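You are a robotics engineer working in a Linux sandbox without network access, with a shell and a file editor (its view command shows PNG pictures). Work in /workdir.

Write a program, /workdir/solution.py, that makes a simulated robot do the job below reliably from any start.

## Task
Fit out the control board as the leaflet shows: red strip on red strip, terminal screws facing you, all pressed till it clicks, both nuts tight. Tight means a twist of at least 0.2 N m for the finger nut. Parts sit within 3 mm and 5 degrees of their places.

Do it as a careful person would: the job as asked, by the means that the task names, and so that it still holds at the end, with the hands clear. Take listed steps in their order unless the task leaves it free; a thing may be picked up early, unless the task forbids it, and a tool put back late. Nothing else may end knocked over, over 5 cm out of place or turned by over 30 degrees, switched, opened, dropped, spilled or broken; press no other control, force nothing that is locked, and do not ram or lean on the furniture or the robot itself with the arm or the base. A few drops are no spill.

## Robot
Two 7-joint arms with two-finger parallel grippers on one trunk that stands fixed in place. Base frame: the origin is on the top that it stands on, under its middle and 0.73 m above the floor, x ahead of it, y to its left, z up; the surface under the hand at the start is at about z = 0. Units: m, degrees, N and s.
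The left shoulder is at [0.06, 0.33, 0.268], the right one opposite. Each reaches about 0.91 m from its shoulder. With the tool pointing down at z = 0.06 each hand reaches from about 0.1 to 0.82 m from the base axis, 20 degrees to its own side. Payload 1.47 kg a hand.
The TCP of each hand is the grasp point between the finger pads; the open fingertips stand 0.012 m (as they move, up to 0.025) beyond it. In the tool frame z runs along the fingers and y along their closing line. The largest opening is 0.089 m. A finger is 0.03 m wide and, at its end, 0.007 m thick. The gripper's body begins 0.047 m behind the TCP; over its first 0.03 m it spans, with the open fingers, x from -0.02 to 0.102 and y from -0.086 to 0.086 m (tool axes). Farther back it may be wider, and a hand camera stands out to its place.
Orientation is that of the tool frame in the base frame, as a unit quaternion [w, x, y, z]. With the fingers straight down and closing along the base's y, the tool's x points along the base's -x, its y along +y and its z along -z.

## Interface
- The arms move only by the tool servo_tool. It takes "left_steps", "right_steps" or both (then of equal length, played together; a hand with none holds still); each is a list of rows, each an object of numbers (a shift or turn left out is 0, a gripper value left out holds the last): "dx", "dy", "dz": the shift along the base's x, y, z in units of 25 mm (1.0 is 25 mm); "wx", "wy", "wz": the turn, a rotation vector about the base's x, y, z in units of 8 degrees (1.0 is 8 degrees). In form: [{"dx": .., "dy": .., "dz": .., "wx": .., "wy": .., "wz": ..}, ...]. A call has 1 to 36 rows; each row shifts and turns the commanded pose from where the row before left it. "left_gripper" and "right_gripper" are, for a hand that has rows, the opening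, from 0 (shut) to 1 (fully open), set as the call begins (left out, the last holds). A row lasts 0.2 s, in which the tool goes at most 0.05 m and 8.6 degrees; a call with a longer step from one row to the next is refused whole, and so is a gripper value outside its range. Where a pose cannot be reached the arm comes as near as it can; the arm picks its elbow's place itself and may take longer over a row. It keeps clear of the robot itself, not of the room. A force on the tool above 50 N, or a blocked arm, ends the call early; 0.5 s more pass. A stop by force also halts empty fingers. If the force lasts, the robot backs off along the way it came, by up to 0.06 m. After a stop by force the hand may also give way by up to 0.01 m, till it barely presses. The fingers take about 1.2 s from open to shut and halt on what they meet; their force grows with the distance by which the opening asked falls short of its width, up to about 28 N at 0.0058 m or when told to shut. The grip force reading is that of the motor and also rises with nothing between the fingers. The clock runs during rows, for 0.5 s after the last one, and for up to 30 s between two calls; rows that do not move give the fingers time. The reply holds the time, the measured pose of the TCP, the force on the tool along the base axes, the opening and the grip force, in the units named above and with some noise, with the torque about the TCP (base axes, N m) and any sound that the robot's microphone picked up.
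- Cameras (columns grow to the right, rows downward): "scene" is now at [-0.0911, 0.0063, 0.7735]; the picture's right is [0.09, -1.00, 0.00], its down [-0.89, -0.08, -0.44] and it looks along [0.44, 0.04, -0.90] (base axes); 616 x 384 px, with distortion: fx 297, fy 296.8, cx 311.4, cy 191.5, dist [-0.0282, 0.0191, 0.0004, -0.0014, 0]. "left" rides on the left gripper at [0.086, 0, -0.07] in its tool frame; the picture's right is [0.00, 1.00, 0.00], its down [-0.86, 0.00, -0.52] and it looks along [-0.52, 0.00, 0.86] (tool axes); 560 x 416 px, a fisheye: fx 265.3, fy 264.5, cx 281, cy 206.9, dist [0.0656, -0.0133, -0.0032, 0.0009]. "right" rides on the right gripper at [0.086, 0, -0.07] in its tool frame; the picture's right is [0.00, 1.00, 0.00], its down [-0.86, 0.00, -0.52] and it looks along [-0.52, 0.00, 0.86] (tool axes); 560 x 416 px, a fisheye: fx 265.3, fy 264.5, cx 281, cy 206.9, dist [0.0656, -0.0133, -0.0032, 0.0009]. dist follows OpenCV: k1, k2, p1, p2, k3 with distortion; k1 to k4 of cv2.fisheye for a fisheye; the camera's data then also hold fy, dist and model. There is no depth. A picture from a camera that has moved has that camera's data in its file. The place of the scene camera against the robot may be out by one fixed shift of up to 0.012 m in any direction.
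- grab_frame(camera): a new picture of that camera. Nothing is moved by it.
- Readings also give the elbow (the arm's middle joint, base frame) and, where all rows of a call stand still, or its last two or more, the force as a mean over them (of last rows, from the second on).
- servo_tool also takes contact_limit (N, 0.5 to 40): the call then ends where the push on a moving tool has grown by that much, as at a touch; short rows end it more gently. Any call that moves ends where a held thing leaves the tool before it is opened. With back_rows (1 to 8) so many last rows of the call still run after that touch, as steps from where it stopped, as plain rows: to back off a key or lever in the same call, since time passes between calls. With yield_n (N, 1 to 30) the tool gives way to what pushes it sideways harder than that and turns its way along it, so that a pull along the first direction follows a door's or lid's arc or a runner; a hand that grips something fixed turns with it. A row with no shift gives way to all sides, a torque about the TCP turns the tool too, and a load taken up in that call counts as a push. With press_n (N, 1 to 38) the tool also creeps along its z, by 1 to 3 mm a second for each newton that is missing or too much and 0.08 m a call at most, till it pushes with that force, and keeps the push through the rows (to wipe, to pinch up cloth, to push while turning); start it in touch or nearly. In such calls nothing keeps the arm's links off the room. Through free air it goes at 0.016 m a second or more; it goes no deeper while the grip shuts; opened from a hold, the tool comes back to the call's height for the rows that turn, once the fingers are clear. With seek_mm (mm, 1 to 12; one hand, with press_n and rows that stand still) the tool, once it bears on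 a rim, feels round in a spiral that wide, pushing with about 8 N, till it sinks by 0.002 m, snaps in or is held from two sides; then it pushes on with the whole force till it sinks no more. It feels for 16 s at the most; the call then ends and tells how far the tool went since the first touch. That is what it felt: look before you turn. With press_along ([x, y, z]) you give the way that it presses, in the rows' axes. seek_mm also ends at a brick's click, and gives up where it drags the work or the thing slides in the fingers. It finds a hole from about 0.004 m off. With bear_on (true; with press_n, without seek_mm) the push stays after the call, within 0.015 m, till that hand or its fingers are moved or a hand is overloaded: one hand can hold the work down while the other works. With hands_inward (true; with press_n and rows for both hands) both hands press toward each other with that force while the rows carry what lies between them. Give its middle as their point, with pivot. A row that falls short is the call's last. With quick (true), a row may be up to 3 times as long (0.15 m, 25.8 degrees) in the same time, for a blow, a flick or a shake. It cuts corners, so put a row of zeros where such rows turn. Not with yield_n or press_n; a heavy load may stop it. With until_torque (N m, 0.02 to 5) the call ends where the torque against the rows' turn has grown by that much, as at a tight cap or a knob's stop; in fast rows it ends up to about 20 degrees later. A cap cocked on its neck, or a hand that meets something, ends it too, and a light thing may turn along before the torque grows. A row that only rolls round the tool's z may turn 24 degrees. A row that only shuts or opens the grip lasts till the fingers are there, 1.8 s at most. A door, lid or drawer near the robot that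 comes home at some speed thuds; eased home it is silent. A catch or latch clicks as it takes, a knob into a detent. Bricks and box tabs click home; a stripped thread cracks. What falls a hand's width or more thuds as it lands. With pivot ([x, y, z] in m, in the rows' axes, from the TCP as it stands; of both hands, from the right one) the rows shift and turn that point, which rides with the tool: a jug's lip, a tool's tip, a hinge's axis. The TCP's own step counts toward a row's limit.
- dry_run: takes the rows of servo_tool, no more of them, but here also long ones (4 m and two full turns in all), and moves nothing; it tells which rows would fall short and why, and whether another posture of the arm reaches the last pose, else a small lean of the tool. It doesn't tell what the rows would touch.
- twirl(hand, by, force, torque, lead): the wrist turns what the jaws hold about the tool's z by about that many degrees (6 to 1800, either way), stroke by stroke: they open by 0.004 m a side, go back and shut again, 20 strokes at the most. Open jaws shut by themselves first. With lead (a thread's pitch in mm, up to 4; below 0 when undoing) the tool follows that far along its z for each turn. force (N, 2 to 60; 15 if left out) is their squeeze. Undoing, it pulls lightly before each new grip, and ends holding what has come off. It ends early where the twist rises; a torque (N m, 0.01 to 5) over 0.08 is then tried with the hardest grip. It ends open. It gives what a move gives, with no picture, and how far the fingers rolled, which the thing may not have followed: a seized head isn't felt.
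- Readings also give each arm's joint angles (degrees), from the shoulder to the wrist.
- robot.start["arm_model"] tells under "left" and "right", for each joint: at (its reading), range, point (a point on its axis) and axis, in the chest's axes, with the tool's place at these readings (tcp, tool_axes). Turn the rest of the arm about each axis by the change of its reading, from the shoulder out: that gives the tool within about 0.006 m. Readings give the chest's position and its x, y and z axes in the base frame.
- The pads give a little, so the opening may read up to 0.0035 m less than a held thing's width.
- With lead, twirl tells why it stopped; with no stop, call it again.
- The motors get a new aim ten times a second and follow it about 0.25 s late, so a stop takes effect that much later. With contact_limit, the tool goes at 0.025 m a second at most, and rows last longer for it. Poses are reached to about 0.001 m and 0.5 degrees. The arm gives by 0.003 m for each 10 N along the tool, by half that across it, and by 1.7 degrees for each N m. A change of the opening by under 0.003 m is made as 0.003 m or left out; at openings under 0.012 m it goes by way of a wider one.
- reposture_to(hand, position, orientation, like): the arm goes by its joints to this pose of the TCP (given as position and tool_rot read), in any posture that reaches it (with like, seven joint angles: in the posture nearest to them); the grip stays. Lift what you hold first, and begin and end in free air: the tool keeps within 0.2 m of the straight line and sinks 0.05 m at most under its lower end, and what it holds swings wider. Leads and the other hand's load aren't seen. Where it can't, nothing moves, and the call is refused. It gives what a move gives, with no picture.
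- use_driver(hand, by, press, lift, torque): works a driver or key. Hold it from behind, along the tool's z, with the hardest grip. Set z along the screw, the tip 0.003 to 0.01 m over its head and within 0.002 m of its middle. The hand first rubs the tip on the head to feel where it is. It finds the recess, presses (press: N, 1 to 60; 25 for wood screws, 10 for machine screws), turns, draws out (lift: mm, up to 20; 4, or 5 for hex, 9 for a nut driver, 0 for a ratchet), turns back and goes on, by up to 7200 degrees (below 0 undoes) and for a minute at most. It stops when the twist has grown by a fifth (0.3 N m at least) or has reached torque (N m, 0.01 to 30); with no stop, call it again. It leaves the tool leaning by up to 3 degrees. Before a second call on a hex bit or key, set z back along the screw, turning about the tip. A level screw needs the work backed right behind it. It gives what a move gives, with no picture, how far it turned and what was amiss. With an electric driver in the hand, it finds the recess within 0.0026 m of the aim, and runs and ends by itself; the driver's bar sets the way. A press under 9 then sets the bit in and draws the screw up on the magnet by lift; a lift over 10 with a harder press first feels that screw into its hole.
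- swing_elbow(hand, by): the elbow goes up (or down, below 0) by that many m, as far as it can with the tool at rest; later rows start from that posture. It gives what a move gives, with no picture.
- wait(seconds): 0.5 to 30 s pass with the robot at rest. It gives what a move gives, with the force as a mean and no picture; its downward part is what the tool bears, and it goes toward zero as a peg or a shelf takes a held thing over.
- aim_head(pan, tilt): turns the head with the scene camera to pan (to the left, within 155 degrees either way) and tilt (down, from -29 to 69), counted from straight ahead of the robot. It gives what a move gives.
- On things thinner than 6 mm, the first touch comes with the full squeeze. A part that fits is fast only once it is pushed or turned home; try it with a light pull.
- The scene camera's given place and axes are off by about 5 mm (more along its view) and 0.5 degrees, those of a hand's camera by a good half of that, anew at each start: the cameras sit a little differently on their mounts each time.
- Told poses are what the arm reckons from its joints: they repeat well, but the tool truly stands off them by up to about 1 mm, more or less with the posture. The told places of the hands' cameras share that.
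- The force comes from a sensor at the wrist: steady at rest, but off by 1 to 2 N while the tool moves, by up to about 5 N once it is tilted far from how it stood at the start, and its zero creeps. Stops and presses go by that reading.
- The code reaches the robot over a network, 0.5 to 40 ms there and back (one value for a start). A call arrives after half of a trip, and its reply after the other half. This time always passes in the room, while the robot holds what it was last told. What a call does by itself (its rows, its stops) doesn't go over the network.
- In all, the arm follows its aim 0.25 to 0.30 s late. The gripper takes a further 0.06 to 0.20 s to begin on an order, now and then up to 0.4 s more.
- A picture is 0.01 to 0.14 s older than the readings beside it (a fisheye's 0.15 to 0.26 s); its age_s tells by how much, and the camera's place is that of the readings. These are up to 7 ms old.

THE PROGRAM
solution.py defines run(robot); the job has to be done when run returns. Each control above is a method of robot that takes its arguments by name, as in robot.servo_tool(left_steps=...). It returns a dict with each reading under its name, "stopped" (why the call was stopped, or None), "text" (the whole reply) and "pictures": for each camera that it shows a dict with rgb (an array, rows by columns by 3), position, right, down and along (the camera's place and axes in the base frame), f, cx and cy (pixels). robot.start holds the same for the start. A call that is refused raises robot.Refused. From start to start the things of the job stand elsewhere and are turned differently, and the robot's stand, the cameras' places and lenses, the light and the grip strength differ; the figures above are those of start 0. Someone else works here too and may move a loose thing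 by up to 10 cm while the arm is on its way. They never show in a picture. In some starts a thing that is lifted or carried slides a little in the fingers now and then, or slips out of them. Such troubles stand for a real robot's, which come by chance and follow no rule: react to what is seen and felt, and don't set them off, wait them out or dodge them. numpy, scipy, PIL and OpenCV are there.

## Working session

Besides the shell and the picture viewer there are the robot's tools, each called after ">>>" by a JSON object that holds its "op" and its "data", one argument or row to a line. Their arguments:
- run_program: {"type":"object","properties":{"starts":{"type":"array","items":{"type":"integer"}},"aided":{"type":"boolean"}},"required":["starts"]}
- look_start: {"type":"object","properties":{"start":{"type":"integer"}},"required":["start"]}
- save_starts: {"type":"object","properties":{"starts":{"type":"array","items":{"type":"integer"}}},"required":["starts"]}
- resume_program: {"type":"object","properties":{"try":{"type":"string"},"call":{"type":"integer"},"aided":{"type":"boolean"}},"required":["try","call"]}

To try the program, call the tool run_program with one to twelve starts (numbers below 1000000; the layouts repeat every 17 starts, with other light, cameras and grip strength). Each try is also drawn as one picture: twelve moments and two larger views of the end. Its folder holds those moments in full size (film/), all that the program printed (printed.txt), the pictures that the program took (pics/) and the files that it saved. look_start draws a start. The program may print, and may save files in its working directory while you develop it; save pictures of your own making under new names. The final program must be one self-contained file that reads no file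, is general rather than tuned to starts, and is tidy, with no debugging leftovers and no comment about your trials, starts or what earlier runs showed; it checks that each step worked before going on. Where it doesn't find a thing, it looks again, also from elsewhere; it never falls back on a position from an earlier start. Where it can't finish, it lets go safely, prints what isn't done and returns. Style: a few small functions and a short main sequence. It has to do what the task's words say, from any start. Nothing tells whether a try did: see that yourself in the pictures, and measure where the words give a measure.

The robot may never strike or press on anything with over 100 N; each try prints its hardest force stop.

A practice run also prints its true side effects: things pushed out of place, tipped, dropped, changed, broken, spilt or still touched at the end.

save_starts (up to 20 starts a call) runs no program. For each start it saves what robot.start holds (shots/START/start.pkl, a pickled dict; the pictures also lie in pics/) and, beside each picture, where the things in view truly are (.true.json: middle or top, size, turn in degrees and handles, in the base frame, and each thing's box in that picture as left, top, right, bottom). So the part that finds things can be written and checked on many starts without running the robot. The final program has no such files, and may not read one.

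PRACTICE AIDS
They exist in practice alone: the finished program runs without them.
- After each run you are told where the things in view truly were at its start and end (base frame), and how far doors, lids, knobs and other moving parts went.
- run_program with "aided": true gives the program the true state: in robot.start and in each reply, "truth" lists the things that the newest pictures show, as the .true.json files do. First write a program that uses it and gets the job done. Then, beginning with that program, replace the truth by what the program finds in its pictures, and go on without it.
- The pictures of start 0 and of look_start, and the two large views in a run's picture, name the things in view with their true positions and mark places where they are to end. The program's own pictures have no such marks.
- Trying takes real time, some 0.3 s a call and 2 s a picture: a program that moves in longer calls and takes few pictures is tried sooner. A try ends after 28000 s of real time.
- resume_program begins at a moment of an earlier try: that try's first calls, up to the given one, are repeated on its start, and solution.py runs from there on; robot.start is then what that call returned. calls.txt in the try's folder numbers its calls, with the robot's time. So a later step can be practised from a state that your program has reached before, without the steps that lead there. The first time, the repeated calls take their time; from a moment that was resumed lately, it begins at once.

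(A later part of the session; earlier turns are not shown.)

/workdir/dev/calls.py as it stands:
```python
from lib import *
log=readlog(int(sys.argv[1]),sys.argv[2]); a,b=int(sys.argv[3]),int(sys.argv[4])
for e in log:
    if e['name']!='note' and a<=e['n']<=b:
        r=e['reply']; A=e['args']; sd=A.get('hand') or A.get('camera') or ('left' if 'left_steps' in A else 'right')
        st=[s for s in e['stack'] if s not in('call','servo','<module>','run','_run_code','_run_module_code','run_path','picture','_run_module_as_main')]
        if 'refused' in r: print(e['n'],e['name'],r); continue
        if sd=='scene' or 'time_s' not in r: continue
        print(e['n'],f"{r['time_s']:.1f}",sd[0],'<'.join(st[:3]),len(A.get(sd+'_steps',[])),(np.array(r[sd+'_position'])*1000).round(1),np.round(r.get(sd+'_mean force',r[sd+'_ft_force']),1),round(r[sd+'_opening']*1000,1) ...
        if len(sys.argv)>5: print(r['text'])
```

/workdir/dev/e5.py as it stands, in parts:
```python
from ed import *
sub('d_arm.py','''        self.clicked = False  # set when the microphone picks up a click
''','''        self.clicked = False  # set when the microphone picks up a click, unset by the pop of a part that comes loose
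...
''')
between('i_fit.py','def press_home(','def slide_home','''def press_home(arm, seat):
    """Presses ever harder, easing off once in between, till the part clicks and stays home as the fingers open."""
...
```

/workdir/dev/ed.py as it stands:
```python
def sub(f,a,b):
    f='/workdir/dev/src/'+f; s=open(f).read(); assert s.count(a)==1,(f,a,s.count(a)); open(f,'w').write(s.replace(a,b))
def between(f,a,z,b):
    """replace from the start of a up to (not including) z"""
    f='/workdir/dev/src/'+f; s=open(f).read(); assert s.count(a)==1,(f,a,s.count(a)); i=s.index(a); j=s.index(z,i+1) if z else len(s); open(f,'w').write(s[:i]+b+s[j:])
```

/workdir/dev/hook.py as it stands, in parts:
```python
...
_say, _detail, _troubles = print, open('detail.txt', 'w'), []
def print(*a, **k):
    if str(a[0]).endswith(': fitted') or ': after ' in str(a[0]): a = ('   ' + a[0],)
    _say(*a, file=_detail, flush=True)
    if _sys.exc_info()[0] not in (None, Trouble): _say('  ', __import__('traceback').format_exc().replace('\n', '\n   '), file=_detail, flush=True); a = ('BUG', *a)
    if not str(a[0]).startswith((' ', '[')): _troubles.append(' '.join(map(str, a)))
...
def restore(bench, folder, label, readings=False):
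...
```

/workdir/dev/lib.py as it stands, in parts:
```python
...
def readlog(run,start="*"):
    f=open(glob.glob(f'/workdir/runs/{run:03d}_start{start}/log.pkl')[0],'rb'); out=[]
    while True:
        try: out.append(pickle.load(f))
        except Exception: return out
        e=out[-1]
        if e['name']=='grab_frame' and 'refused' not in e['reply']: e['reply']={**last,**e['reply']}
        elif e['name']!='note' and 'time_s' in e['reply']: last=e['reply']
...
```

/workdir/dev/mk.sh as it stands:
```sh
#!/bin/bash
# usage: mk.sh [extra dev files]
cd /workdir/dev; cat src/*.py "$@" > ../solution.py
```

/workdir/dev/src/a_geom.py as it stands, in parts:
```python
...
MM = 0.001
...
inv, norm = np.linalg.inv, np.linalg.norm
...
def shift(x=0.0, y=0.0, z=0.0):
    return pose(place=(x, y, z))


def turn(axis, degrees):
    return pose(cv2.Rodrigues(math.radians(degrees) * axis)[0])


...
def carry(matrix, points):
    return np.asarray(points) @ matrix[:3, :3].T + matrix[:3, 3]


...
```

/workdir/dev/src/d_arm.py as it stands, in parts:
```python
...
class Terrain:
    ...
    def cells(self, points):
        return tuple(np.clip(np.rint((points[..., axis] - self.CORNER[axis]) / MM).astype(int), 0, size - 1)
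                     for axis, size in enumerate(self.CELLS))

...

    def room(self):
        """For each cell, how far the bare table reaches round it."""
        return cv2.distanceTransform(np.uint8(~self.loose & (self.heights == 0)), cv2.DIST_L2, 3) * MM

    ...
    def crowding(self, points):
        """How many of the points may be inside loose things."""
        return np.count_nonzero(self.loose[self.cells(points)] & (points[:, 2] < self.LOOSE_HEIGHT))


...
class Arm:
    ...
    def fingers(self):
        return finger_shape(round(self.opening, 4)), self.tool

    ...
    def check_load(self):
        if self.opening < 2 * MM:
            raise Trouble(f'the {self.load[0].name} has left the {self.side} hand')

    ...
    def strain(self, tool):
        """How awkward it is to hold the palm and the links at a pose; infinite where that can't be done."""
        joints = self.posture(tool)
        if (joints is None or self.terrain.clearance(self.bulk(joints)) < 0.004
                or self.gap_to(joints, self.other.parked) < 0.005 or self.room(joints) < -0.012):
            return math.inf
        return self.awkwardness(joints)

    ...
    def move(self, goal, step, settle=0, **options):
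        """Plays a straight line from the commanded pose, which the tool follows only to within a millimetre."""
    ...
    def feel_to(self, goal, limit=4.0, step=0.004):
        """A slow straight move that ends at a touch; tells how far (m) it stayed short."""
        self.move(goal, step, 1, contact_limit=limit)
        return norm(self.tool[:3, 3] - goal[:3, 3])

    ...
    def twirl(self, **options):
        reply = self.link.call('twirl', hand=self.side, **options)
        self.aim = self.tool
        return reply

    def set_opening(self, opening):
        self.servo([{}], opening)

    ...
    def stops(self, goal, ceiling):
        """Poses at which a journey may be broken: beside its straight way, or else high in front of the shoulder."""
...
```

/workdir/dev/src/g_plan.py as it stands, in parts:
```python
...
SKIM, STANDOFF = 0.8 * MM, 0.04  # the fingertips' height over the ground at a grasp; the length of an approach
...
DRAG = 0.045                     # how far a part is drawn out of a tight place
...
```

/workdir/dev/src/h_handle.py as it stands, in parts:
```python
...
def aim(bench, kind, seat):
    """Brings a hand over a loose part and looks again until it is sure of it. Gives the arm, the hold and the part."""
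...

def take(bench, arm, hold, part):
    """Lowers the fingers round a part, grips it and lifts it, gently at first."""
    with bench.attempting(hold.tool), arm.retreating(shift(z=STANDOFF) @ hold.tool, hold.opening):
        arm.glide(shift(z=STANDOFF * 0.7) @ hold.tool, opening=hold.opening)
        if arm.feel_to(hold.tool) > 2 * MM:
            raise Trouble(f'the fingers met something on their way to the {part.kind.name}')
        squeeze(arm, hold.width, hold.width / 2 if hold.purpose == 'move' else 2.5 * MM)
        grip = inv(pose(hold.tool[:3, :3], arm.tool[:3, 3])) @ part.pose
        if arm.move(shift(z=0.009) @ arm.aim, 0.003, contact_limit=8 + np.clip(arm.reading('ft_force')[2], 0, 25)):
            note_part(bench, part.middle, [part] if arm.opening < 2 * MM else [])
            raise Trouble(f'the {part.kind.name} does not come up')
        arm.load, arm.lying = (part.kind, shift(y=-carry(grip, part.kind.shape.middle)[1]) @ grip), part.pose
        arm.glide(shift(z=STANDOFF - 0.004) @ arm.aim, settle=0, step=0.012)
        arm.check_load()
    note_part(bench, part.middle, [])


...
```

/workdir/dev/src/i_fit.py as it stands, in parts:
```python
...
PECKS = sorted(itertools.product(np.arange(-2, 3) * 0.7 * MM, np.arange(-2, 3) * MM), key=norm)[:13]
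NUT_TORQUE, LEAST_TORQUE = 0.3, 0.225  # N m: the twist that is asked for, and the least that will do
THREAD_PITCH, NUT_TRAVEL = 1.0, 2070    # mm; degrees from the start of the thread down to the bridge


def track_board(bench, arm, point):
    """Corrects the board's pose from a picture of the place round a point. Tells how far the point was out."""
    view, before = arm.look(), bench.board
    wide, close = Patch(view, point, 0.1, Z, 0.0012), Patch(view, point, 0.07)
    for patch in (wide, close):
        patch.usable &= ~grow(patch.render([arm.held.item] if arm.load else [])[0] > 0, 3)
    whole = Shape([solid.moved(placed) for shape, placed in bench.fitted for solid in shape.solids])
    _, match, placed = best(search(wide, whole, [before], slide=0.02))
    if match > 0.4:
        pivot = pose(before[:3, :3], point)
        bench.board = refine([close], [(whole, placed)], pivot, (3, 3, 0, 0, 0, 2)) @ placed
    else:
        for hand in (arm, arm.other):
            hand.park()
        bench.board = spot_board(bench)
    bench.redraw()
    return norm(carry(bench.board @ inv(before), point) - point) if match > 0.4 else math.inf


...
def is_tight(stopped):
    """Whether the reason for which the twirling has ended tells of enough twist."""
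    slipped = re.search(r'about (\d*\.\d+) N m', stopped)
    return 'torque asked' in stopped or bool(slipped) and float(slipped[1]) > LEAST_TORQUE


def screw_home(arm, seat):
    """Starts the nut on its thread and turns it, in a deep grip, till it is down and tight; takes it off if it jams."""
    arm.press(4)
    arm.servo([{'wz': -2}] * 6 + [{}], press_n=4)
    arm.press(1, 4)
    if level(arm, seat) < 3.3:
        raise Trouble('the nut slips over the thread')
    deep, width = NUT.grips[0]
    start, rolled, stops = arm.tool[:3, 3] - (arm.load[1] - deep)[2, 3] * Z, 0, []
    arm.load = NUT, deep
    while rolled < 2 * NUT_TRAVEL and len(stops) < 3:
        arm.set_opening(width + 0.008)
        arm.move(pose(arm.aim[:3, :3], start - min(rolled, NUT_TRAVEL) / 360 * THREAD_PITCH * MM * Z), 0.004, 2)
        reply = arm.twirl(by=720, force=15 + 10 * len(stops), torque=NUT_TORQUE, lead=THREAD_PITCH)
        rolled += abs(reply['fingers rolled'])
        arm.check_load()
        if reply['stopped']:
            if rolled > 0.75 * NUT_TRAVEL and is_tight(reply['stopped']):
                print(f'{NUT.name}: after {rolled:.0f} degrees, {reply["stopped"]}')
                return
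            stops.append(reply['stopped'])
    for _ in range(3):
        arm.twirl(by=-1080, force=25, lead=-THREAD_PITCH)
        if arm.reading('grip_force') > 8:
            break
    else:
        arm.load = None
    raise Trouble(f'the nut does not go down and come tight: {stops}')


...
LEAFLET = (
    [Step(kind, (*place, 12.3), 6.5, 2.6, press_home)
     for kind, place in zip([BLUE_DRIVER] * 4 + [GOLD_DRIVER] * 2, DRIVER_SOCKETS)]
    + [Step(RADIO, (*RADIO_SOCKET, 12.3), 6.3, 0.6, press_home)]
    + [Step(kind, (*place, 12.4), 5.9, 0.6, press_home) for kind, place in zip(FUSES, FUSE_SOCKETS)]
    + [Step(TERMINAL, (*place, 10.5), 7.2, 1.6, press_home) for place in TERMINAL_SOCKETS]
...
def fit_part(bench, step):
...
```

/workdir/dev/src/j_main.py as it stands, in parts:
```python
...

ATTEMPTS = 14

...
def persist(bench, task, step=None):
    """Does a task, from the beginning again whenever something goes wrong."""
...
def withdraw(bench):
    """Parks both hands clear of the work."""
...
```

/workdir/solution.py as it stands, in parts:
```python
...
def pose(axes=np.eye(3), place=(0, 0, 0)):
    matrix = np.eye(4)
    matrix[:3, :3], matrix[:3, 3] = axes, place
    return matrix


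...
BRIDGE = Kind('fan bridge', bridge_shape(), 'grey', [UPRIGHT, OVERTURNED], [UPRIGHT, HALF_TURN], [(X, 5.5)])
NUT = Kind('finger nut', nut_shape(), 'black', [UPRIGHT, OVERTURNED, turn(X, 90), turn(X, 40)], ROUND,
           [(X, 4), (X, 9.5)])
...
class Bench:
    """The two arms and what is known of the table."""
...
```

```bash
cd /workdir/dev; export OMP_NUM_THREADS=1 OPENBLAS_NUM_THREADS=1; cat > t_tw.py <<'E'
from lib import *
for run,sts in ((27,range(109,118)),(25,range(100,109))):
  for st in sts:
    log=readlog(run,st); out=[]
    for e in log:
        if e['name']=='twirl' and 'time_s' in e['reply']:
            r=e['reply']; sd=e['args']['hand']
            out.append(f"{r['fingers rolled']:.0f}@{r[sd+'_position'][2]*1000:.1f}"+(f" [{r['stopped'][-22:]} F{r[sd+'_ft_force'][2]:.0f}]" if r['stopped'] else ''))
    print(st,' '.join(out))
E
python t_tw.py
```

```text
109 720@76.6 720@75.8 649@75.2 [o the torque asked for F-0] 720@76.2 720@74.7 701@71.9 602@69.0 [s now the measured one F1] 463@69.3 [o the torque asked for F2]
110 720@76.8 720@74.5 646@71.2 [lip, at about 0.28 N m F1] 720@77.6 720@75.5 648@73.2 [lip, at about 0.28 N m F1]
111 720@73.8 720@75.0 720@73.4 158@72.2 [lip, at about 0.28 N m F-1] 720@76.2 720@77.4 704@74.2 [o the torque asked for F-0]
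112 720@76.2 720@74.4 631@72.1 [o the torque asked for F0] 720@78.3 720@76.4 646@73.8 [o the torque asked for F-0]
113 720@75.8 720@75.7 646@73.2 [lip, at about 0.29 N m F-0] 720@77.3 720@75.8 649@74.3 [lip, at about 0.28 N m F0]
114 720@75.5 720@75.8 642@72.0 [o the torque asked for F-1] 720@75.6 720@74.4 652@72.6 [o the torque asked for F-1]
115 720@76.6 720@76.0 609@73.3 [lip, at about 0.25 N m F-0] 720@77.3 720@74.9 664@72.9 [o the torque asked for F-0]
116 720@77.0 720@75.4 619@72.3 [o the torque asked for F2] 720@77.9 720@76.0 720@73.7 284@72.7 [o the torque asked for F0]
117 720@77.7 720@75.3 644@74.5 [o the torque asked for F0] 720@78.6 720@75.6 600@73.1 [o the torque asked for F1]
100 720@77.2 720@74.7 640@72.4 [o the torque asked for F0] 720@76.3 720@75.7 662@74.9 [o the torque asked for F-1]
101 720@76.0 720@75.2 620@72.5 [o the torque asked for F0] 720@77.1 720@75.4 600@72.7 [o the torque asked for F0]
102 720@76.4 720@73.7 621@73.1 [o the torque asked for F1] 720@76.9 720@76.0 610@74.3 [o the torque asked for F0]
103 720@76.8 720@75.0 630@74.3 [o the torque asked for F0] 720@75.9 720@74.6 649@72.7 [o the torque asked for F0]
104 720@75.7 720@75.8 650@74.0 [o the torque asked for F0] 720@76.4 720@75.1 653@72.4 [o the torque asked for F0]
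105 720@76.4 720@73.6 652@72.4 [o the torque asked for F0] 720@76.7 720@74.1 638@72.9 [o the torque asked for F1]
106 720@76.7 720@74.6 689@72.5 [o the torque asked for F-2] 720@77.0 720@75.4 661@73.7 [o the torque asked for F-1]
107 720@76.4 720@75.2 650@74.2 [o the torque asked for F-0] 720@76.0 720@74.3 639@72.7 [o the torque asked for F-0]
108 720@76.1 720@75.0 672@73.6 [o the torque asked for F-0] 720@77.3 720@74.9 610@73.4 [o the torque asked for F-0]
```

```bash
cd /workdir/dev; export OMP_NUM_THREADS=1 OPENBLAS_NUM_THREADS=1; cp -r src old/src_run29a; sed -n '1,3p;283,300p' ../runs/028_start112/calls.txt | cut -c1-160; tail -2 ../runs/028_start112/calls.txt | cut -c1-160; cat x10.py; PYTHONPATH=. python - <<'E'
from ed import *
between('h_handle.py','def drag(bench, arm, hold, part):','    bench.misses.append(hold.tool)\n','''def way_out(bench, arm, hold, part):
    """The level shift by which a part is best drawn out of a tight place."""
    terrain, points, room = bench.terrain, carry(part.pose, part.kind.points[::5]), bench.terrain.room()

    def hindrance(way):
        track = (points + np.linspace(0.2, 1, 5)[:, None, None] * way).reshape(-1, 3)
        return (100 * np.mean(terrain.heights[terrain.cells(track)] > points[:, 2].min() + MM)
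                + 3 * terrain.hems_in(points + way, 9)
                + 10 * terrain.crowding(track) / len(track) - 20 * room[terrain.cells(part.middle + way)]
                + 20 * norm((part.middle + way - (0.28, 0, 0)) * (1, 0.5, 0)) + bench.chance.random() / 2
                + max(arm.strain(shift(*way + height * Z) @ hold.tool) for height in (0, STANDOFF)) / 10)

    return min((turn(Z, angle)[:3, 0] * DRAG for angle in range(0, 360, 15)), key=hindrance)


def drag(bench, arm, hold, part):
    """Draws a part out of a tight place, under the tips of the shut fingers."""
    way = way_out(bench, arm, hold, part)
''')
E
grep -n "def between" -A8 ed.py; sed -n '/^def way_out/,/^def let_go/p' src/h_handle.py
```

```text
1 1.1 s servo_tool
2 1.8 s servo_tool
3 5.7 s reposture_to
283 537.8 s reposture_to
284 540.1 s servo_tool
285 540.2 s grab_frame
286 544.3 s servo_tool
287 547.4 s reposture_to
288 549.4 s reposture_to
289 552.2 s reposture_to
290 553.3 s servo_tool
291 553.4 s grab_frame
292 557.8 s servo_tool
293 560.0 s servo_tool
294 561.8 s servo_tool
295 563.2 s servo_tool
296 564.3 s servo_tool
297 567.1 s servo_tool
298 568.6 s wait
299 580.4 s reposture_to
300 583.7 s reposture_to
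592 1130.1 s reposture_to
593 1132.8 s reposture_to

# ---- stress test of the recovery: parts are let go on purpose (development only)
import random as _rnd
ATTEMPTS = 7; LEAFLET = [LEAFLET[k] for k in (6, 12, 13, 14, 15, 16, 17)]
_x = dict(pending=0, rng=None)
def _drop(arm):
    _x['pending'] -= 1
    print('   DROP', arm.link.robot.n, arm.load[0].name, (arm.held.middle / MM).round(), flush=True)
    arm.set_opening(arm.opening + 0.012); arm.set_opening(0)
    raise Trouble('TEST drop')
_swing = Arm.swing_to
def _swing_to(self, goal, joints):
    if self.load and _x['pending'] > 0 and _x['rng'].random() < 0.55:
        mid = self.joints + _x['rng'].uniform(0.3, 1) * (joints - self.joints)
        _swing(self, self.chain(mid)[0], mid); _drop(self)
    _swing(self, goal, joints)
Arm.swing_to = _swing_to
_enter0 = enter
def enter(arm, *a):
    if _x['pending'] > 0:
        arm.glide(shift(_x['rng'].uniform(-.012, .012), _x['rng'].uniform(-.012, .012)) @ turn(Z, 0) @ arm.aim); _drop(arm)
    return _enter0(arm, *a)
_persist0 = persist
def persist(bench, task, step=None):
    if _x['rng'] is None: _x['rng'] = _rnd.Random(str(bench.link.readings['right_position']) + str(bench.link.readings['left_position']))
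    if step:
        k = next(i for i, s in enumerate(LEAFLET) if s is step)
        _x['pending'] = int(_x['rng'].random() < {2: .7, 3: .7, 4: 1, 5: .7, 6: .7}.get(k, 0))
    try: return _persist0(bench, task, step)
    except Trouble as t:
        print('GAVE UP', t)
        with contextlib.suppress(Trouble): empty_hands(bench, None)
3:def between(f,a,z,b):
4-    """replace from the start of a up to (not including) z"""
5-    f='/workdir/dev/src/'+f; s=open(f).read(); assert s.count(a)==1,(f,a,s.count(a)); i=s.index(a); j=s.index(z,i+1) if z else len(s); open(f,'w').write(s[:i]+b+s[j:])
def way_out(bench, arm, hold, part):
    """The level shift by which a part is best drawn out of a tight place."""
    terrain, points, room = bench.terrain, carry(part.pose, part.kind.points[::5]), bench.terrain.room()

    def hindrance(way):
        track = (points + np.linspace(0.2, 1, 5)[:, None, None] * way).reshape(-1, 3)
        return (100 * np.mean(terrain.heights[terrain.cells(track)] > points[:, 2].min() + MM)
                + 3 * terrain.hems_in(points + way, 9)
                + 10 * terrain.crowding(track) / len(track) - 20 * room[terrain.cells(part.middle + way)]
                + 20 * norm((part.middle + way - (0.28, 0, 0)) * (1, 0.5, 0)) + bench.chance.random() / 2
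                + max(arm.strain(shift(*way + height * Z) @ hold.tool) for height in (0, STANDOFF)) / 10)

    return min((turn(Z, angle)[:3, 0] * DRAG for angle in range(0, 360, 15)), key=hindrance)


def drag(bench, arm, hold, part):
    """Draws a part out of a tight place, under the tips of the shut fingers."""
    way = way_out(bench, arm, hold, part)
    bench.misses.append(hold.tool)
    arm.set_opening(0)
    arm.feel_to(shift(z=-4 * MM) @ hold.tool, 2)
    arm.servo([dict(zip(('dx', 'dy'), way / 0.025 / 12))] * 12, press_n=4, press_along=[0, 0, -1])
    arm.aim = arm.tool
    arm.glide(shift(z=STANDOFF + 0.005) @ arm.aim, settle=0, step=0.012)
    note_part(bench, part.middle, [Part(part.kind, shift(*way / 2) @ part.pose)])


def let_go(arm, opening):
```

```bash
cd /workdir/dev; export OMP_NUM_THREADS=1 OPENBLAS_NUM_THREADS=1; PYTHONPATH=. python - <<'E'
from ed import *
sub('d_arm.py','''    def room(self):
        """For each cell''','''    def hems_in(self, points, margin):
        """Whether something stands within a margin (2 or 9 mm) of those of the points that are down on the table."""
        return bool(self.grown[margin][self.cells(points[points[:, 2] < 3 * MM])].any())

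    def room(self):
        """For each cell''')
s=open('src/h_handle.py').read()
i=s.index('def way_out('); j=s.index('def drag(')
w=s[i:j]; s=s[:i]+s[j:]
s=s.replace('def take(bench, arm, hold, part):',w+'def take(bench, arm, hold, part):')
open('src/h_handle.py','w').write(s)
sub('h_handle.py','''@ part.pose
        if arm.move(shift(z=0.009)''','''@ part.pose
        if part.kind is BRIDGE and bench.terrain.hems_in(carry(part.pose, BRIDGE.points), 2):  # it fits under the board
            arm.feel_to(shift(*way_out(bench, arm, hold, part)) @ arm.aim, 8)
        if arm.move(shift(z=0.009)''')
between('i_fit.py','''    while rolled < 2 * NUT_TRAVEL''','''    for _ in range(3):
        arm.twirl(by=-1080''','''    while rolled < 2 * NUT_TRAVEL and len(stops) < 4:
        is_down = rolled > 0.75 * NUT_TRAVEL
        by, force = (180, 60) if is_down else (720, 15 + 10 * len(stops))
        arm.set_opening(width + 0.008)
        arm.move(pose(arm.aim[:3, :3], start - min(rolled, NUT_TRAVEL) / 360 * THREAD_PITCH * MM * Z), 0.004, 2)
        reply = arm.twirl(by=by, force=force, torque=NUT_TORQUE, lead=THREAD_PITCH)
        rolled += abs(reply['fingers rolled'])
        arm.check_load()
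        if reply['stopped']:
            if is_down and is_tight(reply['stopped']):
                print(f'{NUT.name}: after {rolled:.0f} degrees, {reply["stopped"]}')
                return
            stops.append(reply['stopped'])
''')
sub('j_main.py','ATTEMPTS = 14','ATTEMPTS = 20')
E
grep -n "def check_load" -A10 src/d_arm.py; awk 'length>120{print FILENAME": "FNR}' src/*.py
cat > x12.py <<'E'

# ---- experiment: go on from a checkpoint
def _run(robot):
    bench = Bench(robot); restore(bench, '/workdir/runs/028_start112', 's2'); bench.parts = []; bench.views = []
    for step in LEAFLET[15:]:
        persist(bench, lambda: fit_part(bench, step), step)
        print(f'{step.kind.name}: fitted')
    withdraw(bench)
E
./mk.sh hook.py x12.py; python -c "import ast;ast.parse(open('/workdir/solution.py').read())"
```

```text
144:    def check_load(self):
145-        if self.opening < 2 * MM:
146-            raise Trouble(f'the {self.load[0].name} has left the {self.side} hand')
147-
148-    def look(self):
149-        picture, camera = self.link.picture(self.side)
150-        tool = pose((camera @ inv(CAMERA_MOUNT))[:3, :3], self.reading('position'))
151-        return View(picture, tool @ self.eye, tool, self.opening)
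152-
153-    # --- kinematics
154-
```

>>> {"op": "resume_program", "data": {
  "try": "028_start112",
  "call": 287,
  "aided": true
}}

```text
start 112: the program ran to its end; ended at 1328 s after 159 calls; force stops 0; side effects: none; picture: runs/029_start112/film.png
truly, at the start (base frame, m): bridge pillar middle [0.336, 0.166, 0.013], turned -124.0 degrees; bridge pillar middle [0.182, 0.079, 0.013], turned 169.0 degrees; fan bridge middle [0.099, 0.183, 0.007], turned 176.0 degrees; blue motor driver middle [0.422, 0.001, 0.007], turned -178.0 degrees; blue motor driver middle [0.197, -0.132, 0.007], turned -137.0 degrees; blue motor driver middle [0.403, -0.257, 0.007], turned 19.0 degrees; blue motor driver middle [0.171, -0.321, 0.007], turned -166.0 degrees; gold motor driver middle [0.203, -0.202, 0.007], turned -34.0 degrees; gold motor driver middle [0.166, 0.038, 0.007], turned -1.0 degrees; radio module middle [0.235, 0.195, 0.007], turned 78.0 degrees; ten amp fuse middle [0.375, 0.05, 0.002], turned 143.0 degrees; fifteen amp fuse middle [0.166, -0.233, 0.002], turned 12.0 degrees; twenty amp fuse middle [0.103, -0.244, 0.002], turned -82.0 degrees; terminal block middle [0.423, 0.078, 0.006], turned 171.0 degrees; terminal block middle [0.244, -0.197, 0.006], turned 175.0 degrees; terminal block middle [0.407, -0.064, 0.006], turned 40.0 degrees
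truly, at the end (base frame, m): bridge pillar middle [0.324, -0.076, 0.027], turned -127.0 degrees; fan bridge middle [0.324, 0.019, 0.047], turned -90.0 degrees; blue motor driver middle [0.422, 0.001, 0.007], turned -178.0 degrees; blue motor driver middle [0.197, -0.132, 0.007], turned -137.0 degrees; blue motor driver middle [0.403, -0.257, 0.007], turned 19.0 degrees; blue motor driver middle [0.171, -0.321, 0.007], turned -166.0 degrees; gold motor driver middle [0.203, -0.202, 0.007], turned -34.0 degrees; gold motor driver middle [0.166, 0.038, 0.007], turned -1.0 degrees; radio module middle [0.232, 0.2, 0.007], turned 90.0 degrees; ten amp fuse middle [0.375, 0.05, 0.002], turned 143.0 degrees; fifteen amp fuse middle [0.166, -0.233, 0.002], turned 12.0 degrees; twenty amp fuse middle [0.103, -0.244, 0.002], turned -82.0 degrees; terminal block middle [0.423, 0.078, 0.006], turned 171.0 degrees; terminal block middle [0.244, -0.197, 0.006], turned 175.0 degrees; terminal block middle [0.407, -0.064, 0.006], turned 40.0 degrees; finger nut middle [0.324, 0.116, 0.05], turned 26.0 degrees
0 troubles; [] calls 159 real 845 cpu 53 MB 361
```

```bash
cd /workdir/dev; export OMP_NUM_THREADS=1 OPENBLAS_NUM_THREADS=1; cut -c1-200 ../runs/029_start112/detail.txt; python calls.py 029 112 1 160 | grep -E "take|twirl|screw" | cut -c1-200
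```

```text
[s15] call 0 t=547 real=0 cpu=1
   study 34 fan bridge [139. 137.   7.] views 1 [('fan br', 8119, 0.85), ('fan br', 3796, 0.75)]
   take 39 fan bridge [141. 136.   7.] right fit pitch 0
   track 48 [-0.6  1.   0.1] match 0.8
   enter 48 right ok pecks 1 [-0.5  0.   7.9] tool[ 0.1 -0.4] F[0. 1. 0.] o39.9
   finish 51 ok calls 3 [-0.5 -0.2  0. ] tool[-0.2 -0.5] F[0. 2. 1.] o39.9
   fan bridge: fitted
[s16] call 56 t=643 real=115 cpu=19
   study 64 finger nut [248. 275.   7.] views 2 [('finger', 890, 0.8), ('finger', 847, 0.8), ('finger', 780, 0.81)]
   take 70 finger nut [248. 275.   6.] right fit pitch 0
   track 78 [-1.3  0.1  0.3] match 0.67
   enter 78 right ok pecks 1 [-0.2  0.   5.1] tool[-0.2 -0.5] F[-1. -1.  3.] o26.1
   finger nut: after 2941 degrees, the twist at the wrist rose to the torque asked for
   finish 81 ok calls 30 [ 0.9  0.2 -3. ] tool[ 0.8 -0.2] F[-0.  0.  0.] o38.9
   finger nut: fitted
[s17] call 113 t=1062 real=596 cpu=35
   study 122 finger nut [409. 229.   7.] views 2 [('finger', 875, 0.82), ('finger', 809, 0.8), ('finger', 693, 0.79)]
   take 126 finger nut [407. 232.   6.] left fit pitch 0
   track 136 [ 1.1 -1.4 -0.4] match 0.7
   enter 136 left ok pecks 1 [0.7 0.6 5.7] tool[-0.3 -0.8] F[0. 4. 6.] o25.7
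   finger nut: after 2242 degrees, the twist at the wrist rose to the torque asked for
   finish 139 ok calls 15 [0.5 1.6 0.8] tool[-1.7 -0.3] F[-0. -0.  1.] o38.3
   finger nut: fitted
[END] calls 159 real 845 cpu 53
40 615.5 r move<glide<take 3 [141.  135.9  58.1] [0.2 0.3 0.2] 52.1  
41 617.7 r move<feel_to<take 8 [141.2 135.6  29.9] [0.2 0.3 0.6] 52.1  
42 619.5 r set_opening<squeeze<take 1 [141.2 135.6  29.8] [0.1 0.1 0.8] 39.9  
43 622.7 r move<feel_to<take 13 [179.6 158.5  29.5] [0.1 0.1 0.3] 39.9  
44 624.0 r move<take<take 4 [179.4 158.1  38.7] [ 0.2  0.2 -0.3] 39.9  
45 625.4 r move<glide<take 4 [179.3 158.4  75.2] [ 0.2  0.5 -0.4] 39.9  
71 680.1 r move<glide<take 3 [248.  274.8  56.5] [0.1 0.6 0.2] 37.3  
72 682.3 r move<feel_to<take 8 [248.2 274.6  28.5] [0.1 0.5 0.4] 37.3  
73 683.6 r set_opening<squeeze<take 1 [248.2 274.6  28.6] [0.2 0.4 0.4] 26.1  
74 684.7 r move<take<take 3 [248.  274.2  37.4] [0.  0.7 0.3] 26.1  
75 686.0 r move<glide<take 4 [248.2 274.4  73.9] [0.1 0.4 0.4] 26.1  
82 697.2 r press<screw_home<g 6 [325.6 115.9  78. ] [0.1 0.2 3.6] 26.1  
83 699.1 r screw_home<g<fit_part 7 [324.2 114.7  78. ] [-2.2 -2.   2.9] 26.1  
84 700.4 r press<screw_home<g 4 [324.1 114.8  78. ] [-0.4  0.7  0.9] 26.1  
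85 701.4 r set_opening<screw_home<g 1 [324.3 115.3  76.6] [-0.   0.5  0.7] 34.0  
86 702.5 r move<screw_home<g 3 [324.3 115.3  76.7] [0.  0.5 0.3] 34.0  
87 753.9 r twirl<screw_home<g 0 [324.2 114.7  73.1] [0.1 0.7 0.1] 38.3  
88 754.8 r set_opening<screw_home<g 1 [324.2 114.7  73. ] [0.2 0.5 0.4] 33.7  
89 755.9 r move<screw_home<g 3 [324.1 114.7  75.3] [0.2 0.5 0.4] 33.7  
90 807.2 r twirl<screw_home<g 0 [323.9 114.5  73.5] [0.1 0.6 0.4] 38.9  
91 808.2 r set_opening<screw_home<g 1 [323.9 114.6  73.5] [0.1 0.4 0.3] 34.0  
92 809.3 r move<screw_home<g 3 [324.  114.6  73.5] [0.1 0.4 0.4] 34.0  
93 858.5 r twirl<screw_home<g 0 [323.8 114.9  71.8] [-0.1  0.5  0.5] 38.9 it turns too hard, or the strokes slip,  
94 859.4 r set_opening<screw_home<g 1 [323.7 114.9  71.8] [-0.2  0.4  0.4] 34.0  
95 860.5 r move<screw_home<g 3 [323.7 114.9  71.8] [-0.1  0.4  0.4] 34.0  
96 892.7 r twirl<screw_home<g 0 [324.1 115.5  72.7] [-0.5  0.7  0.6] 38.9  
97 893.6 r set_opening<screw_home<g 1 [324.1 115.5  72.7] [-0.3  0.5  0.6] 34.0  
98 894.8 r move<screw_home<g 3 [323.9 114.4  71.7] [-0.2  0.6  0.5] 34.0  
99 930.6 r twirl<screw_home<g 0 [323.5 114.4  70.6] [ 0.2  1.  -0. ] 38.9  
100 931.5 r set_opening<screw_home<g 1 [323.6 114.4  70.6] [-0.4  0.5  0.6] 33.7  
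101 932.7 r move<screw_home<g 3 [324.5 114.4  72.4] [-0.4  0.4  0.5] 33.7  
102 968.3 r twirl<screw_home<g 0 [324.8 115.3  72.9] [-0.4 -0.1  0.6] 38.9  
103 969.2 r set_opening<screw_home<g 1 [324.8 115.3  72.9] [-0.2  0.3  0.5] 34.0  
104 970.3 r move<screw_home<g 3 [323.8 114.5  71.9] [-0.2  0.5  0.7] 34.0  
105 1009.5 r twirl<screw_home<g 0 [319.2 113.2  73.3] [-0.5  0.7  0.6] 39.3  
106 1010.5 r set_opening<screw_home<g 1 [319.2 113.2  73.3] [-0.2  0.4  0.6] 34.0  
107 1011.8 r move<screw_home<g 4 [324.8 114.8  72.1] [-0.2  0.3  0.5] 34.0  
108 1044.0 r twirl<screw_home<g 0 [324.1 114.3  73.4] [-0.3  0.5  0.4] 38.9  
109 1045.2 r set_opening<screw_home<g 1 [324.1 114.3  73.3] [-0.2  0.2  0.4] 34.0  
110 1046.3 r move<screw_home<g 3 [324.1 114.7  71.7] [-0.2  0.3  0.3] 34.0  
111 1059.4 r twirl<screw_home<g 0 [324.6 114.5  69.9] [0.2 0.7 0.2] 38.9 the twist at the wrist rose to the torqu 
127 1095.1 l move<glide<take 3 [407.3 231.4  57.1] [ 0.2 -0.3  1. ] 38.0  
128 1097.2 l move<feel_to<take 8 [407.5 231.7  28.4] [ 0.1 -0.3  1.3] 38.0  
129 1098.5 l set_opening<squeeze<take 1 [407.5 231.7  28.3] [ 0.1 -0.2  1.2] 26.1  
130 1099.6 l move<take<take 3 [407.4 231.8  37.6] [-0.3 -0.2  1.1] 26.1  
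131 1101.0 l move<glide<take 4 [407.1 231.7  73.3] [ 0.  -0.4  0.6] 26.1  
140 1115.8 l press<screw_home<g 6 [325.6 -77.3  78.5] [ 1.3 -0.1  3.8] 25.7  
141 1117.7 l screw_home<g<fit_part 7 [323.2 -77.3  78.4] [-1.7 -2.5  2.6] 26.1  
142 1119.0 l press<screw_home<g 4 [323.3 -77.4  78.4] [-1.9 -0.3  1.5] 26.1  
143 1120.6 l set_opening<screw_home<g 1 [324.2 -78.2  79.5] [-0.3  0.   0.8] 33.7  
144 1121.8 l move<screw_home<g 3 [324.2 -78.2  79.6] [ 0.2 -0.2  0.8] 33.7  
145 1172.9 l twirl<screw_home<g 0 [324.  -76.8  78.5] [ 0.4 -0.8  0.8] 38.9  
146 1173.8 l set_opening<screw_home<g 1 [324.  -76.8  78.5] [ 0.3 -0.4  0.9] 33.7  
147 1174.9 l move<screw_home<g 3 [322.8 -76.5  76.4] [ 0.3 -0.3  0.9] 33.7  
148 1225.8 l twirl<screw_home<g 0 [323.5 -77.3  76.2] [ 0.1 -0.2  1. ] 38.9  
149 1226.8 l set_opening<screw_home<g 1 [323.5 -77.3  76.2] [ 0.2 -0.3  1. ] 33.7  
150 1227.9 l move<screw_home<g 3 [323.5 -77.4  75.4] [ 0.2 -0.3  0.9] 33.7  
151 1287.3 l twirl<screw_home<g 0 [323.9 -77.8  76.3] [ 0.4 -0.3  0.9] 38.9 the twist at the wrist rose to the torqu 
152 1288.2 l set_opening<screw_home<g 1 [323.9 -77.8  76.2] [ 0.3 -0.2  1. ] 34.0  
153 1289.4 l move<screw_home<g 3 [323.3 -77.2  73.1] [ 0.4 -0.3  1. ] 34.0  
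154 1319.8 l twirl<screw_home<g 0 [324.1 -76.5  73.8] [-0.  -0.5  0.9] 38.3 the twist at the wrist rose to the torqu 
```

```bash
cd /workdir/dev; export OMP_NUM_THREADS=1 OPENBLAS_NUM_THREADS=1; python calls.py 029 112 93 93 x | grep -iE "stopped|slip|torque"; python calls.py 029 112 96 96 x | tail -5 | cut -c1-200; PYTHONPATH=. python - <<'E'
from ed import *
between('i_fit.py','''    while rolled < 2 * NUT_TRAVEL''','''    for _ in range(3):
        arm.twirl(by=-1080''','''    while rolled < 2 * NUT_TRAVEL and len(stops) < 3:
        by, force, torque = (720, 15 + 10 * len(stops), FULL_TWIST) if rolled < NUT_TRAVEL else (180, 60, FIRM_TWIST)
        arm.set_opening(width + 0.008)
        arm.move(pose(arm.aim[:3, :3], start - min(rolled, NUT_TRAVEL) / 360 * THREAD_PITCH * MM * Z), 0.004, 2)
        reply = arm.twirl(by=by, force=force, torque=torque, lead=THREAD_PITCH)
        rolled += abs(reply['fingers rolled'])
        arm.check_load()
        if reply['stopped']:
            if rolled > 0.75 * NUT_TRAVEL and is_tight(reply['stopped']):
                print(f'{NUT.name}: after {rolled:.0f} degrees, {reply["stopped"]}')
                return
            stops.append(reply['stopped'])
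''')
between('i_fit.py','NUT_TORQUE, LEAST_TORQUE =','\n\ndef track_board','''THREAD_PITCH, NUT_TRAVEL = 1.0, 2070  # mm; degrees from the start of the thread down to the bridge
FULL_TWIST, FIRM_TWIST = 0.3, 0.25    # N m: asked of a nut on its way down, and of one that may be down already
LEAST_TWIST = 0.225                   # N m: the least at which the fingers may slip round a tight nut
''')
sub('i_fit.py','> LEAST_TORQUE','> LEAST_TWIST')
E
grep -n TORQUE src/*; awk 'length>120{print FILENAME": "FNR}' src/*.py
cat > x12.py <<'E'

# ---- experiment: the late twirl on a nut that is tight already
def _run(robot):
    bench = Bench(robot); arm = bench.arms[1]
    for k in range(3):
        arm.set_opening(0.034)
        arm.move(pose(arm.aim[:3, :3], np.r_[arm.aim[:2, 3], 0.0725]), 0.004, 2)
        r = arm.twirl(by=180, force=60, torque=FIRM_TWIST, lead=1.0)
        _say(r['time_s'], r['fingers rolled'], r['stopped'], r['right_position'], r.get('sound'))
E
./mk.sh hook.py x12.py; sed -n '380,384p' ../runs/029_start112/calls.txt; grep -n twirl ../runs/029_start112/calls.txt | head -4
```

```text
93 858.5 r twirl<screw_home<g 0 [323.8 114.9  71.8] [-0.1  0.5  0.5] 38.9 it turns too hard, or the strokes slip,  
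left_wrist_torque: [0.07, 0.04, -0.02]
right_wrist_torque: [-0.08, 0.0, 0.02]
stopped: it turns too hard, or the strokes slip, at about 0.27 N m
chest position: [-0.0002, 0.0002, 0.2679]
chest axes: [[1.0, 0.0, 0.0], [0.0, 1.0, 0.0], [0.0, 0.0, 1.0]]
head pan, tilt: [-0.1, 60.1]
fingers rolled: 180.0
strokes: 4
380 858.5 s twirl
381 859.4 s servo_tool
382 860.5 s servo_tool
383 892.7 s twirl
384 893.6 s servo_tool
374:374 753.9 s twirl
377:377 807.2 s twirl
380:380 858.5 s twirl
383:383 892.7 s twirl
```

>>> {"op": "resume_program", "data": {
  "try": "029_start112",
  "call": 380,
  "aided": true
}}

```text
start 112: the program ran to its end; ended at 961 s after 9 calls; force stops 0; side effects: none; picture: runs/030_start112/film.png
truly, at the start (base frame, m): bridge pillar middle [0.336, 0.166, 0.013], turned -124.0 degrees; bridge pillar middle [0.182, 0.079, 0.013], turned 169.0 degrees; fan bridge middle [0.099, 0.183, 0.007], turned 176.0 degrees; blue motor driver middle [0.422, 0.001, 0.007], turned -178.0 degrees; blue motor driver middle [0.197, -0.132, 0.007], turned -137.0 degrees; blue motor driver middle [0.403, -0.257, 0.007], turned 19.0 degrees; blue motor driver middle [0.171, -0.321, 0.007], turned -166.0 degrees; gold motor driver middle [0.203, -0.202, 0.007], turned -34.0 degrees; gold motor driver middle [0.166, 0.038, 0.007], turned -1.0 degrees; radio module middle [0.235, 0.195, 0.007], turned 78.0 degrees; ten amp fuse middle [0.375, 0.05, 0.002], turned 143.0 degrees; fifteen amp fuse middle [0.166, -0.233, 0.002], turned 12.0 degrees; twenty amp fuse middle [0.103, -0.244, 0.002], turned -82.0 degrees; terminal block middle [0.423, 0.078, 0.006], turned 171.0 degrees; terminal block middle [0.244, -0.197, 0.006], turned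 175.0 degrees; terminal block middle [0.407, -0.064, 0.006], turned 40.0 degrees
truly, at the end (base frame, m): fan bridge middle [0.324, 0.019, 0.047], turned -90.0 degrees; blue motor driver middle [0.422, 0.001, 0.007], turned -178.0 degrees; blue motor driver middle [0.197, -0.132, 0.007], turned -137.0 degrees; gold motor driver middle [0.203, -0.202, 0.007], turned -34.0 degrees; gold motor driver middle [0.166, 0.038, 0.007], turned -1.0 degrees; radio module middle [0.232, 0.2, 0.007], turned 90.0 degrees; fifteen amp fuse middle [0.166, -0.233, 0.002], turned 12.0 degrees; twenty amp fuse middle [0.103, -0.244, 0.002], turned -82.0 degrees; terminal block middle [0.423, 0.078, 0.006], turned 171.0 degrees; terminal block middle [0.244, -0.197, 0.006], turned 175.0 degrees; terminal block middle [0.407, -0.064, 0.006], turned 40.0 degrees; finger nut middle [0.324, 0.116, 0.05], turned -161.0 degrees; finger nut middle [0.406, 0.231, 0.007], turned -123.0 degrees; control board leaflet middle [0.562, -0.07, 0.133], turned -89.0 degrees; motor lead plug middle [0.137, 0.627, 0.005], turned -90.0 degrees
907.6 170.0 the twist at the wrist rose to the torque asked for [0.3236, 0.1149, 0.0729] None
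947.3 171.0 the twist at the wrist rose to the torque asked for [0.3235, 0.1149, 0.0734] None
960.8 180.0 None [0.3238, 0.1151, 0.0724] None
0 troubles; [] calls 9 real 84 cpu 1 MB 113
```

```bash
cd /workdir/dev; cat > x12.py <<'E'

# ---- experiment: does the nut still turn?
def _run(robot):
    bench = Bench(robot); arm = bench.arms[1]
    def nut():
        arm.set_opening(0.06)
        r = robot.grab_frame(camera='right')
        return [(t['centre'], t['yaw']) for t in r['truth'] if 'nut' in t['name'] and t['centre'][2] > .03]
    _say(nut())
    for by, force, torque in [(90, 15, .3), (90, 60, .3), (90, 60, .3), (180, 60, .25), (180, 60, .3), (180, 15, .3), (180, 15, .6), (180, 60, .6)]:
        arm.set_opening(0.034)
        arm.move(pose(arm.aim[:3, :3], np.r_[arm.aim[:2, 3], 0.0725]), 0.004, 2)
        r = arm.twirl(by=by, force=force, torque=torque, lead=1.0)
        _say(by, force, torque, r['time_s'], r['fingers rolled'], r.get('strokes'), r['stopped'], r['right_position'], r.get('sound'), nut())
E
./mk.sh hook.py x12.py
```

```text
(no output)
```

>>> {"op": "resume_program", "data": {
  "try": "029_start112",
  "call": 380,
  "aided": true
}}

```text
start 112: the program ran to its end; ended at 1072 s after 42 calls; force stops 0; side effects: cb bridge is still touched; picture: runs/031_start112/film.png
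truly, at the start (base frame, m): bridge pillar middle [0.336, 0.166, 0.013], turned -124.0 degrees; bridge pillar middle [0.182, 0.079, 0.013], turned 169.0 degrees; fan bridge middle [0.099, 0.183, 0.007], turned 176.0 degrees; blue motor driver middle [0.422, 0.001, 0.007], turned -178.0 degrees; blue motor driver middle [0.197, -0.132, 0.007], turned -137.0 degrees; blue motor driver middle [0.403, -0.257, 0.007], turned 19.0 degrees; blue motor driver middle [0.171, -0.321, 0.007], turned -166.0 degrees; gold motor driver middle [0.203, -0.202, 0.007], turned -34.0 degrees; gold motor driver middle [0.166, 0.038, 0.007], turned -1.0 degrees; radio module middle [0.235, 0.195, 0.007], turned 78.0 degrees; ten amp fuse middle [0.375, 0.05, 0.002], turned 143.0 degrees; fifteen amp fuse middle [0.166, -0.233, 0.002], turned 12.0 degrees; twenty amp fuse middle [0.103, -0.244, 0.002], turned -82.0 degrees; terminal block middle [0.423, 0.078, 0.006], turned 171.0 degrees; terminal block middle [0.244, -0.197, 0.006], turned 175.0 degrees; terminal block middle [0.407, -0.064, 0.006], turned 40.0 degrees
truly, at the end (base frame, m): bridge pillar middle [0.324, 0.116, 0.027], turned -157.0 degrees; fan bridge middle [0.324, 0.019, 0.047], turned -90.0 degrees; blue motor driver middle [0.422, 0.001, 0.007], turned -178.0 degrees; blue motor driver middle [0.197, -0.132, 0.007], turned -137.0 degrees; blue motor driver middle [0.403, -0.257, 0.007], turned 19.0 degrees; blue motor driver middle [0.171, -0.321, 0.007], turned -166.0 degrees; gold motor driver middle [0.203, -0.202, 0.007], turned -34.0 degrees; gold motor driver middle [0.166, 0.038, 0.007], turned -1.0 degrees; radio module middle [0.232, 0.2, 0.007], turned 90.0 degrees; ten amp fuse middle [0.375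, 0.05, 0.002], turned 143.0 degrees; fifteen amp fuse middle [0.166, -0.233, 0.002], turned 12.0 degrees; twenty amp fuse middle [0.103, -0.244, 0.002], turned -82.0 degrees; terminal block middle [0.423, 0.078, 0.006], turned 171.0 degrees; terminal block middle [0.244, -0.197, 0.006], turned 175.0 degrees; terminal block middle [0.407, -0.064, 0.006], turned 40.0 degrees; finger nut middle [0.324, 0.116, 0.05], turned -161.0 degrees
[([0.324, 0.116, 0.05], -153.0)]
90 15 0.3 896.1 47.0 2 the twist at the wrist rose to the torque asked for [0.3238, 0.1148, 0.0726] None [([0.324, 0.116, 0.05], -155.0)]
90 60 0.3 914.3 21.0 2 the twist at the wrist rose to the torque asked for [0.3228, 0.1152, 0.0729] None [([0.324, 0.116, 0.05], -155.0)]
90 60 0.3 927.3 90.0 2 None [0.3244, 0.1146, 0.0727] None [([0.324, 0.116, 0.05], -157.0)]
180 60 0.25 957.6 43.0 3 the twist at the wrist rose to the torque asked for [0.3235, 0.1156, 0.073] None [([0.324, 0.116, 0.05], -150.0)]
180 60 0.3 977.1 29.0 2 the twist at the wrist rose to the torque asked for [0.3235, 0.1153, 0.0725] None [([0.324, 0.116, 0.05], -154.0)]
180 15 0.3 1017.6 154.0 5 the twist at the wrist rose to the torque asked for [0.3241, 0.1154, 0.0724] None [([0.324, 0.116, 0.05], -157.0)]
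180 15 0.6 1047.5 180.0 4 None [0.3231, 0.1149, 0.0723] None [([0.324, 0.116, 0.05], -160.0)]
180 60 0.6 1071.0 180.0 3 None [0.3227, 0.1152, 0.0727] None [([0.324, 0.116, 0.05], -161.0)]
0 troubles; [] calls 42 real 237 cpu 1 MB 118
```

```bash
cd /workdir/dev; export OMP_NUM_THREADS=1 OPENBLAS_NUM_THREADS=1; python - <<'E'
from lib import *
log=readlog(29,112)
calls=[(e['name'],e['args']) for e in log if e['name']!='note' and 94<=e['n']<=111]
def plain(x):
    if isinstance(x,dict): return {k:plain(v) for k,v in x.items()}
    if isinstance(x,list): return [plain(v) for v in x]
    return x if isinstance(x,str) else float(x)
open('x12.py','w').write('''
def _run(robot):
    for name, args in %r:
        r = getattr(robot, name)(**args)
        if name == 'twirl':
            q = robot.grab_frame(camera='right')
            _say(r['time_s'], r['fingers rolled'], r.get('strokes'), r['stopped'], r['right_position'], r.get('sound'), [(t['centre'], t['yaw']) for t in q['truth'] if 'nut' in t['name'] and t['centre'][2] > .03])
''' % [(n,plain(a)) for n,a in calls])
for e in log:
    if e['name']=='grab_frame':
        T=[(t['centre'],t['yaw'],t['size']) for t in e['reply'].get('truth') or [] if 'nut' in t['name'] and t['centre'][2]>.03]
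        if T: print(e['n'],T)
E
./mk.sh hook.py x12.py
```

```text
(no output)
```

>>> {"op": "resume_program", "data": {
  "try": "029_start112",
  "call": 380,
  "aided": true
}}

```text
start 112: the program ran to its end; ended at 938 s after 24 calls; force stops 0; side effects: cb nut0 is still touched; picture: runs/032_start112/film.png
truly, at the start (base frame, m): bridge pillar middle [0.336, 0.166, 0.013], turned -124.0 degrees; bridge pillar middle [0.182, 0.079, 0.013], turned 169.0 degrees; fan bridge middle [0.099, 0.183, 0.007], turned 176.0 degrees; blue motor driver middle [0.422, 0.001, 0.007], turned -178.0 degrees; blue motor driver middle [0.197, -0.132, 0.007], turned -137.0 degrees; blue motor driver middle [0.403, -0.257, 0.007], turned 19.0 degrees; blue motor driver middle [0.171, -0.321, 0.007], turned -166.0 degrees; gold motor driver middle [0.203, -0.202, 0.007], turned -34.0 degrees; gold motor driver middle [0.166, 0.038, 0.007], turned -1.0 degrees; radio module middle [0.235, 0.195, 0.007], turned 78.0 degrees; ten amp fuse middle [0.375, 0.05, 0.002], turned 143.0 degrees; fifteen amp fuse middle [0.166, -0.233, 0.002], turned 12.0 degrees; twenty amp fuse middle [0.103, -0.244, 0.002], turned -82.0 degrees; terminal block middle [0.423, 0.078, 0.006], turned 171.0 degrees; terminal block middle [0.244, -0.197, 0.006], turned 175.0 degrees; terminal block middle [0.407, -0.064, 0.006], turned 40.0 degrees
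truly, at the end (base frame, m): bridge pillar middle [0.324, 0.116, 0.027], turned -157.0 degrees; fan bridge middle [0.324, 0.019, 0.047], turned -90.0 degrees; blue motor driver middle [0.422, 0.001, 0.007], turned -178.0 degrees; blue motor driver middle [0.197, -0.132, 0.007], turned -137.0 degrees; blue motor driver middle [0.403, -0.257, 0.007], turned 19.0 degrees; blue motor driver middle [0.171, -0.321, 0.007], turned -166.0 degrees; gold motor driver middle [0.203, -0.202, 0.007], turned -34.0 degrees; gold motor driver middle [0.166, 0.038, 0.007], turned -1.0 degrees; radio module middle [0.232, 0.2, 0.007], turned 90.0 degrees; ten amp fuse middle [0.375, 0.05, 0.002], turned 143.0 degrees; fifteen amp fuse middle [0.166, -0.233, 0.002], turned 12.0 degrees; twenty amp fuse middle [0.103, -0.244, 0.002], turned -82.0 degrees; terminal block middle [0.423, 0.078, 0.006], turned 171.0 degrees; terminal block middle [0.244, -0.197, 0.006], turned 175.0 degrees; terminal block middle [0.407, -0.064, 0.006], turned 40.0 degrees; finger nut middle [0.324, 0.116, 0.05], turned -158.0 degrees
894.3 30.0 2 the twist at the wrist rose to the torque asked for [0.3235, 0.1145, 0.0775] None [([0.324, 0.116, 0.05], -154.0)]
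918.2 180.0 3 None [0.3238, 0.1146, 0.0781] None [([0.324, 0.116, 0.05], -158.0)]
921.7 0.0 0 the grip shut on nothing [0.3236, 0.1174, 0.0826] None [([0.324, 0.116, 0.05], -158.0)]
926.8 0.0 0 the jaws are shut, and hold nothing [0.3222, 0.1161, 0.0825] None [([0.324, 0.116, 0.05], -158.0)]
932.3 0.0 0 the jaws are shut, and hold nothing [0.3265, 0.1179, 0.0826] None [([0.324, 0.116, 0.05], -158.0)]
937.6 0.0 0 the jaws are shut, and hold nothing [0.3261, 0.1188, 0.0824] None [([0.324, 0.116, 0.05], -158.0)]
0 troubles; [] calls 24 real 79 cpu 1 MB 89
```

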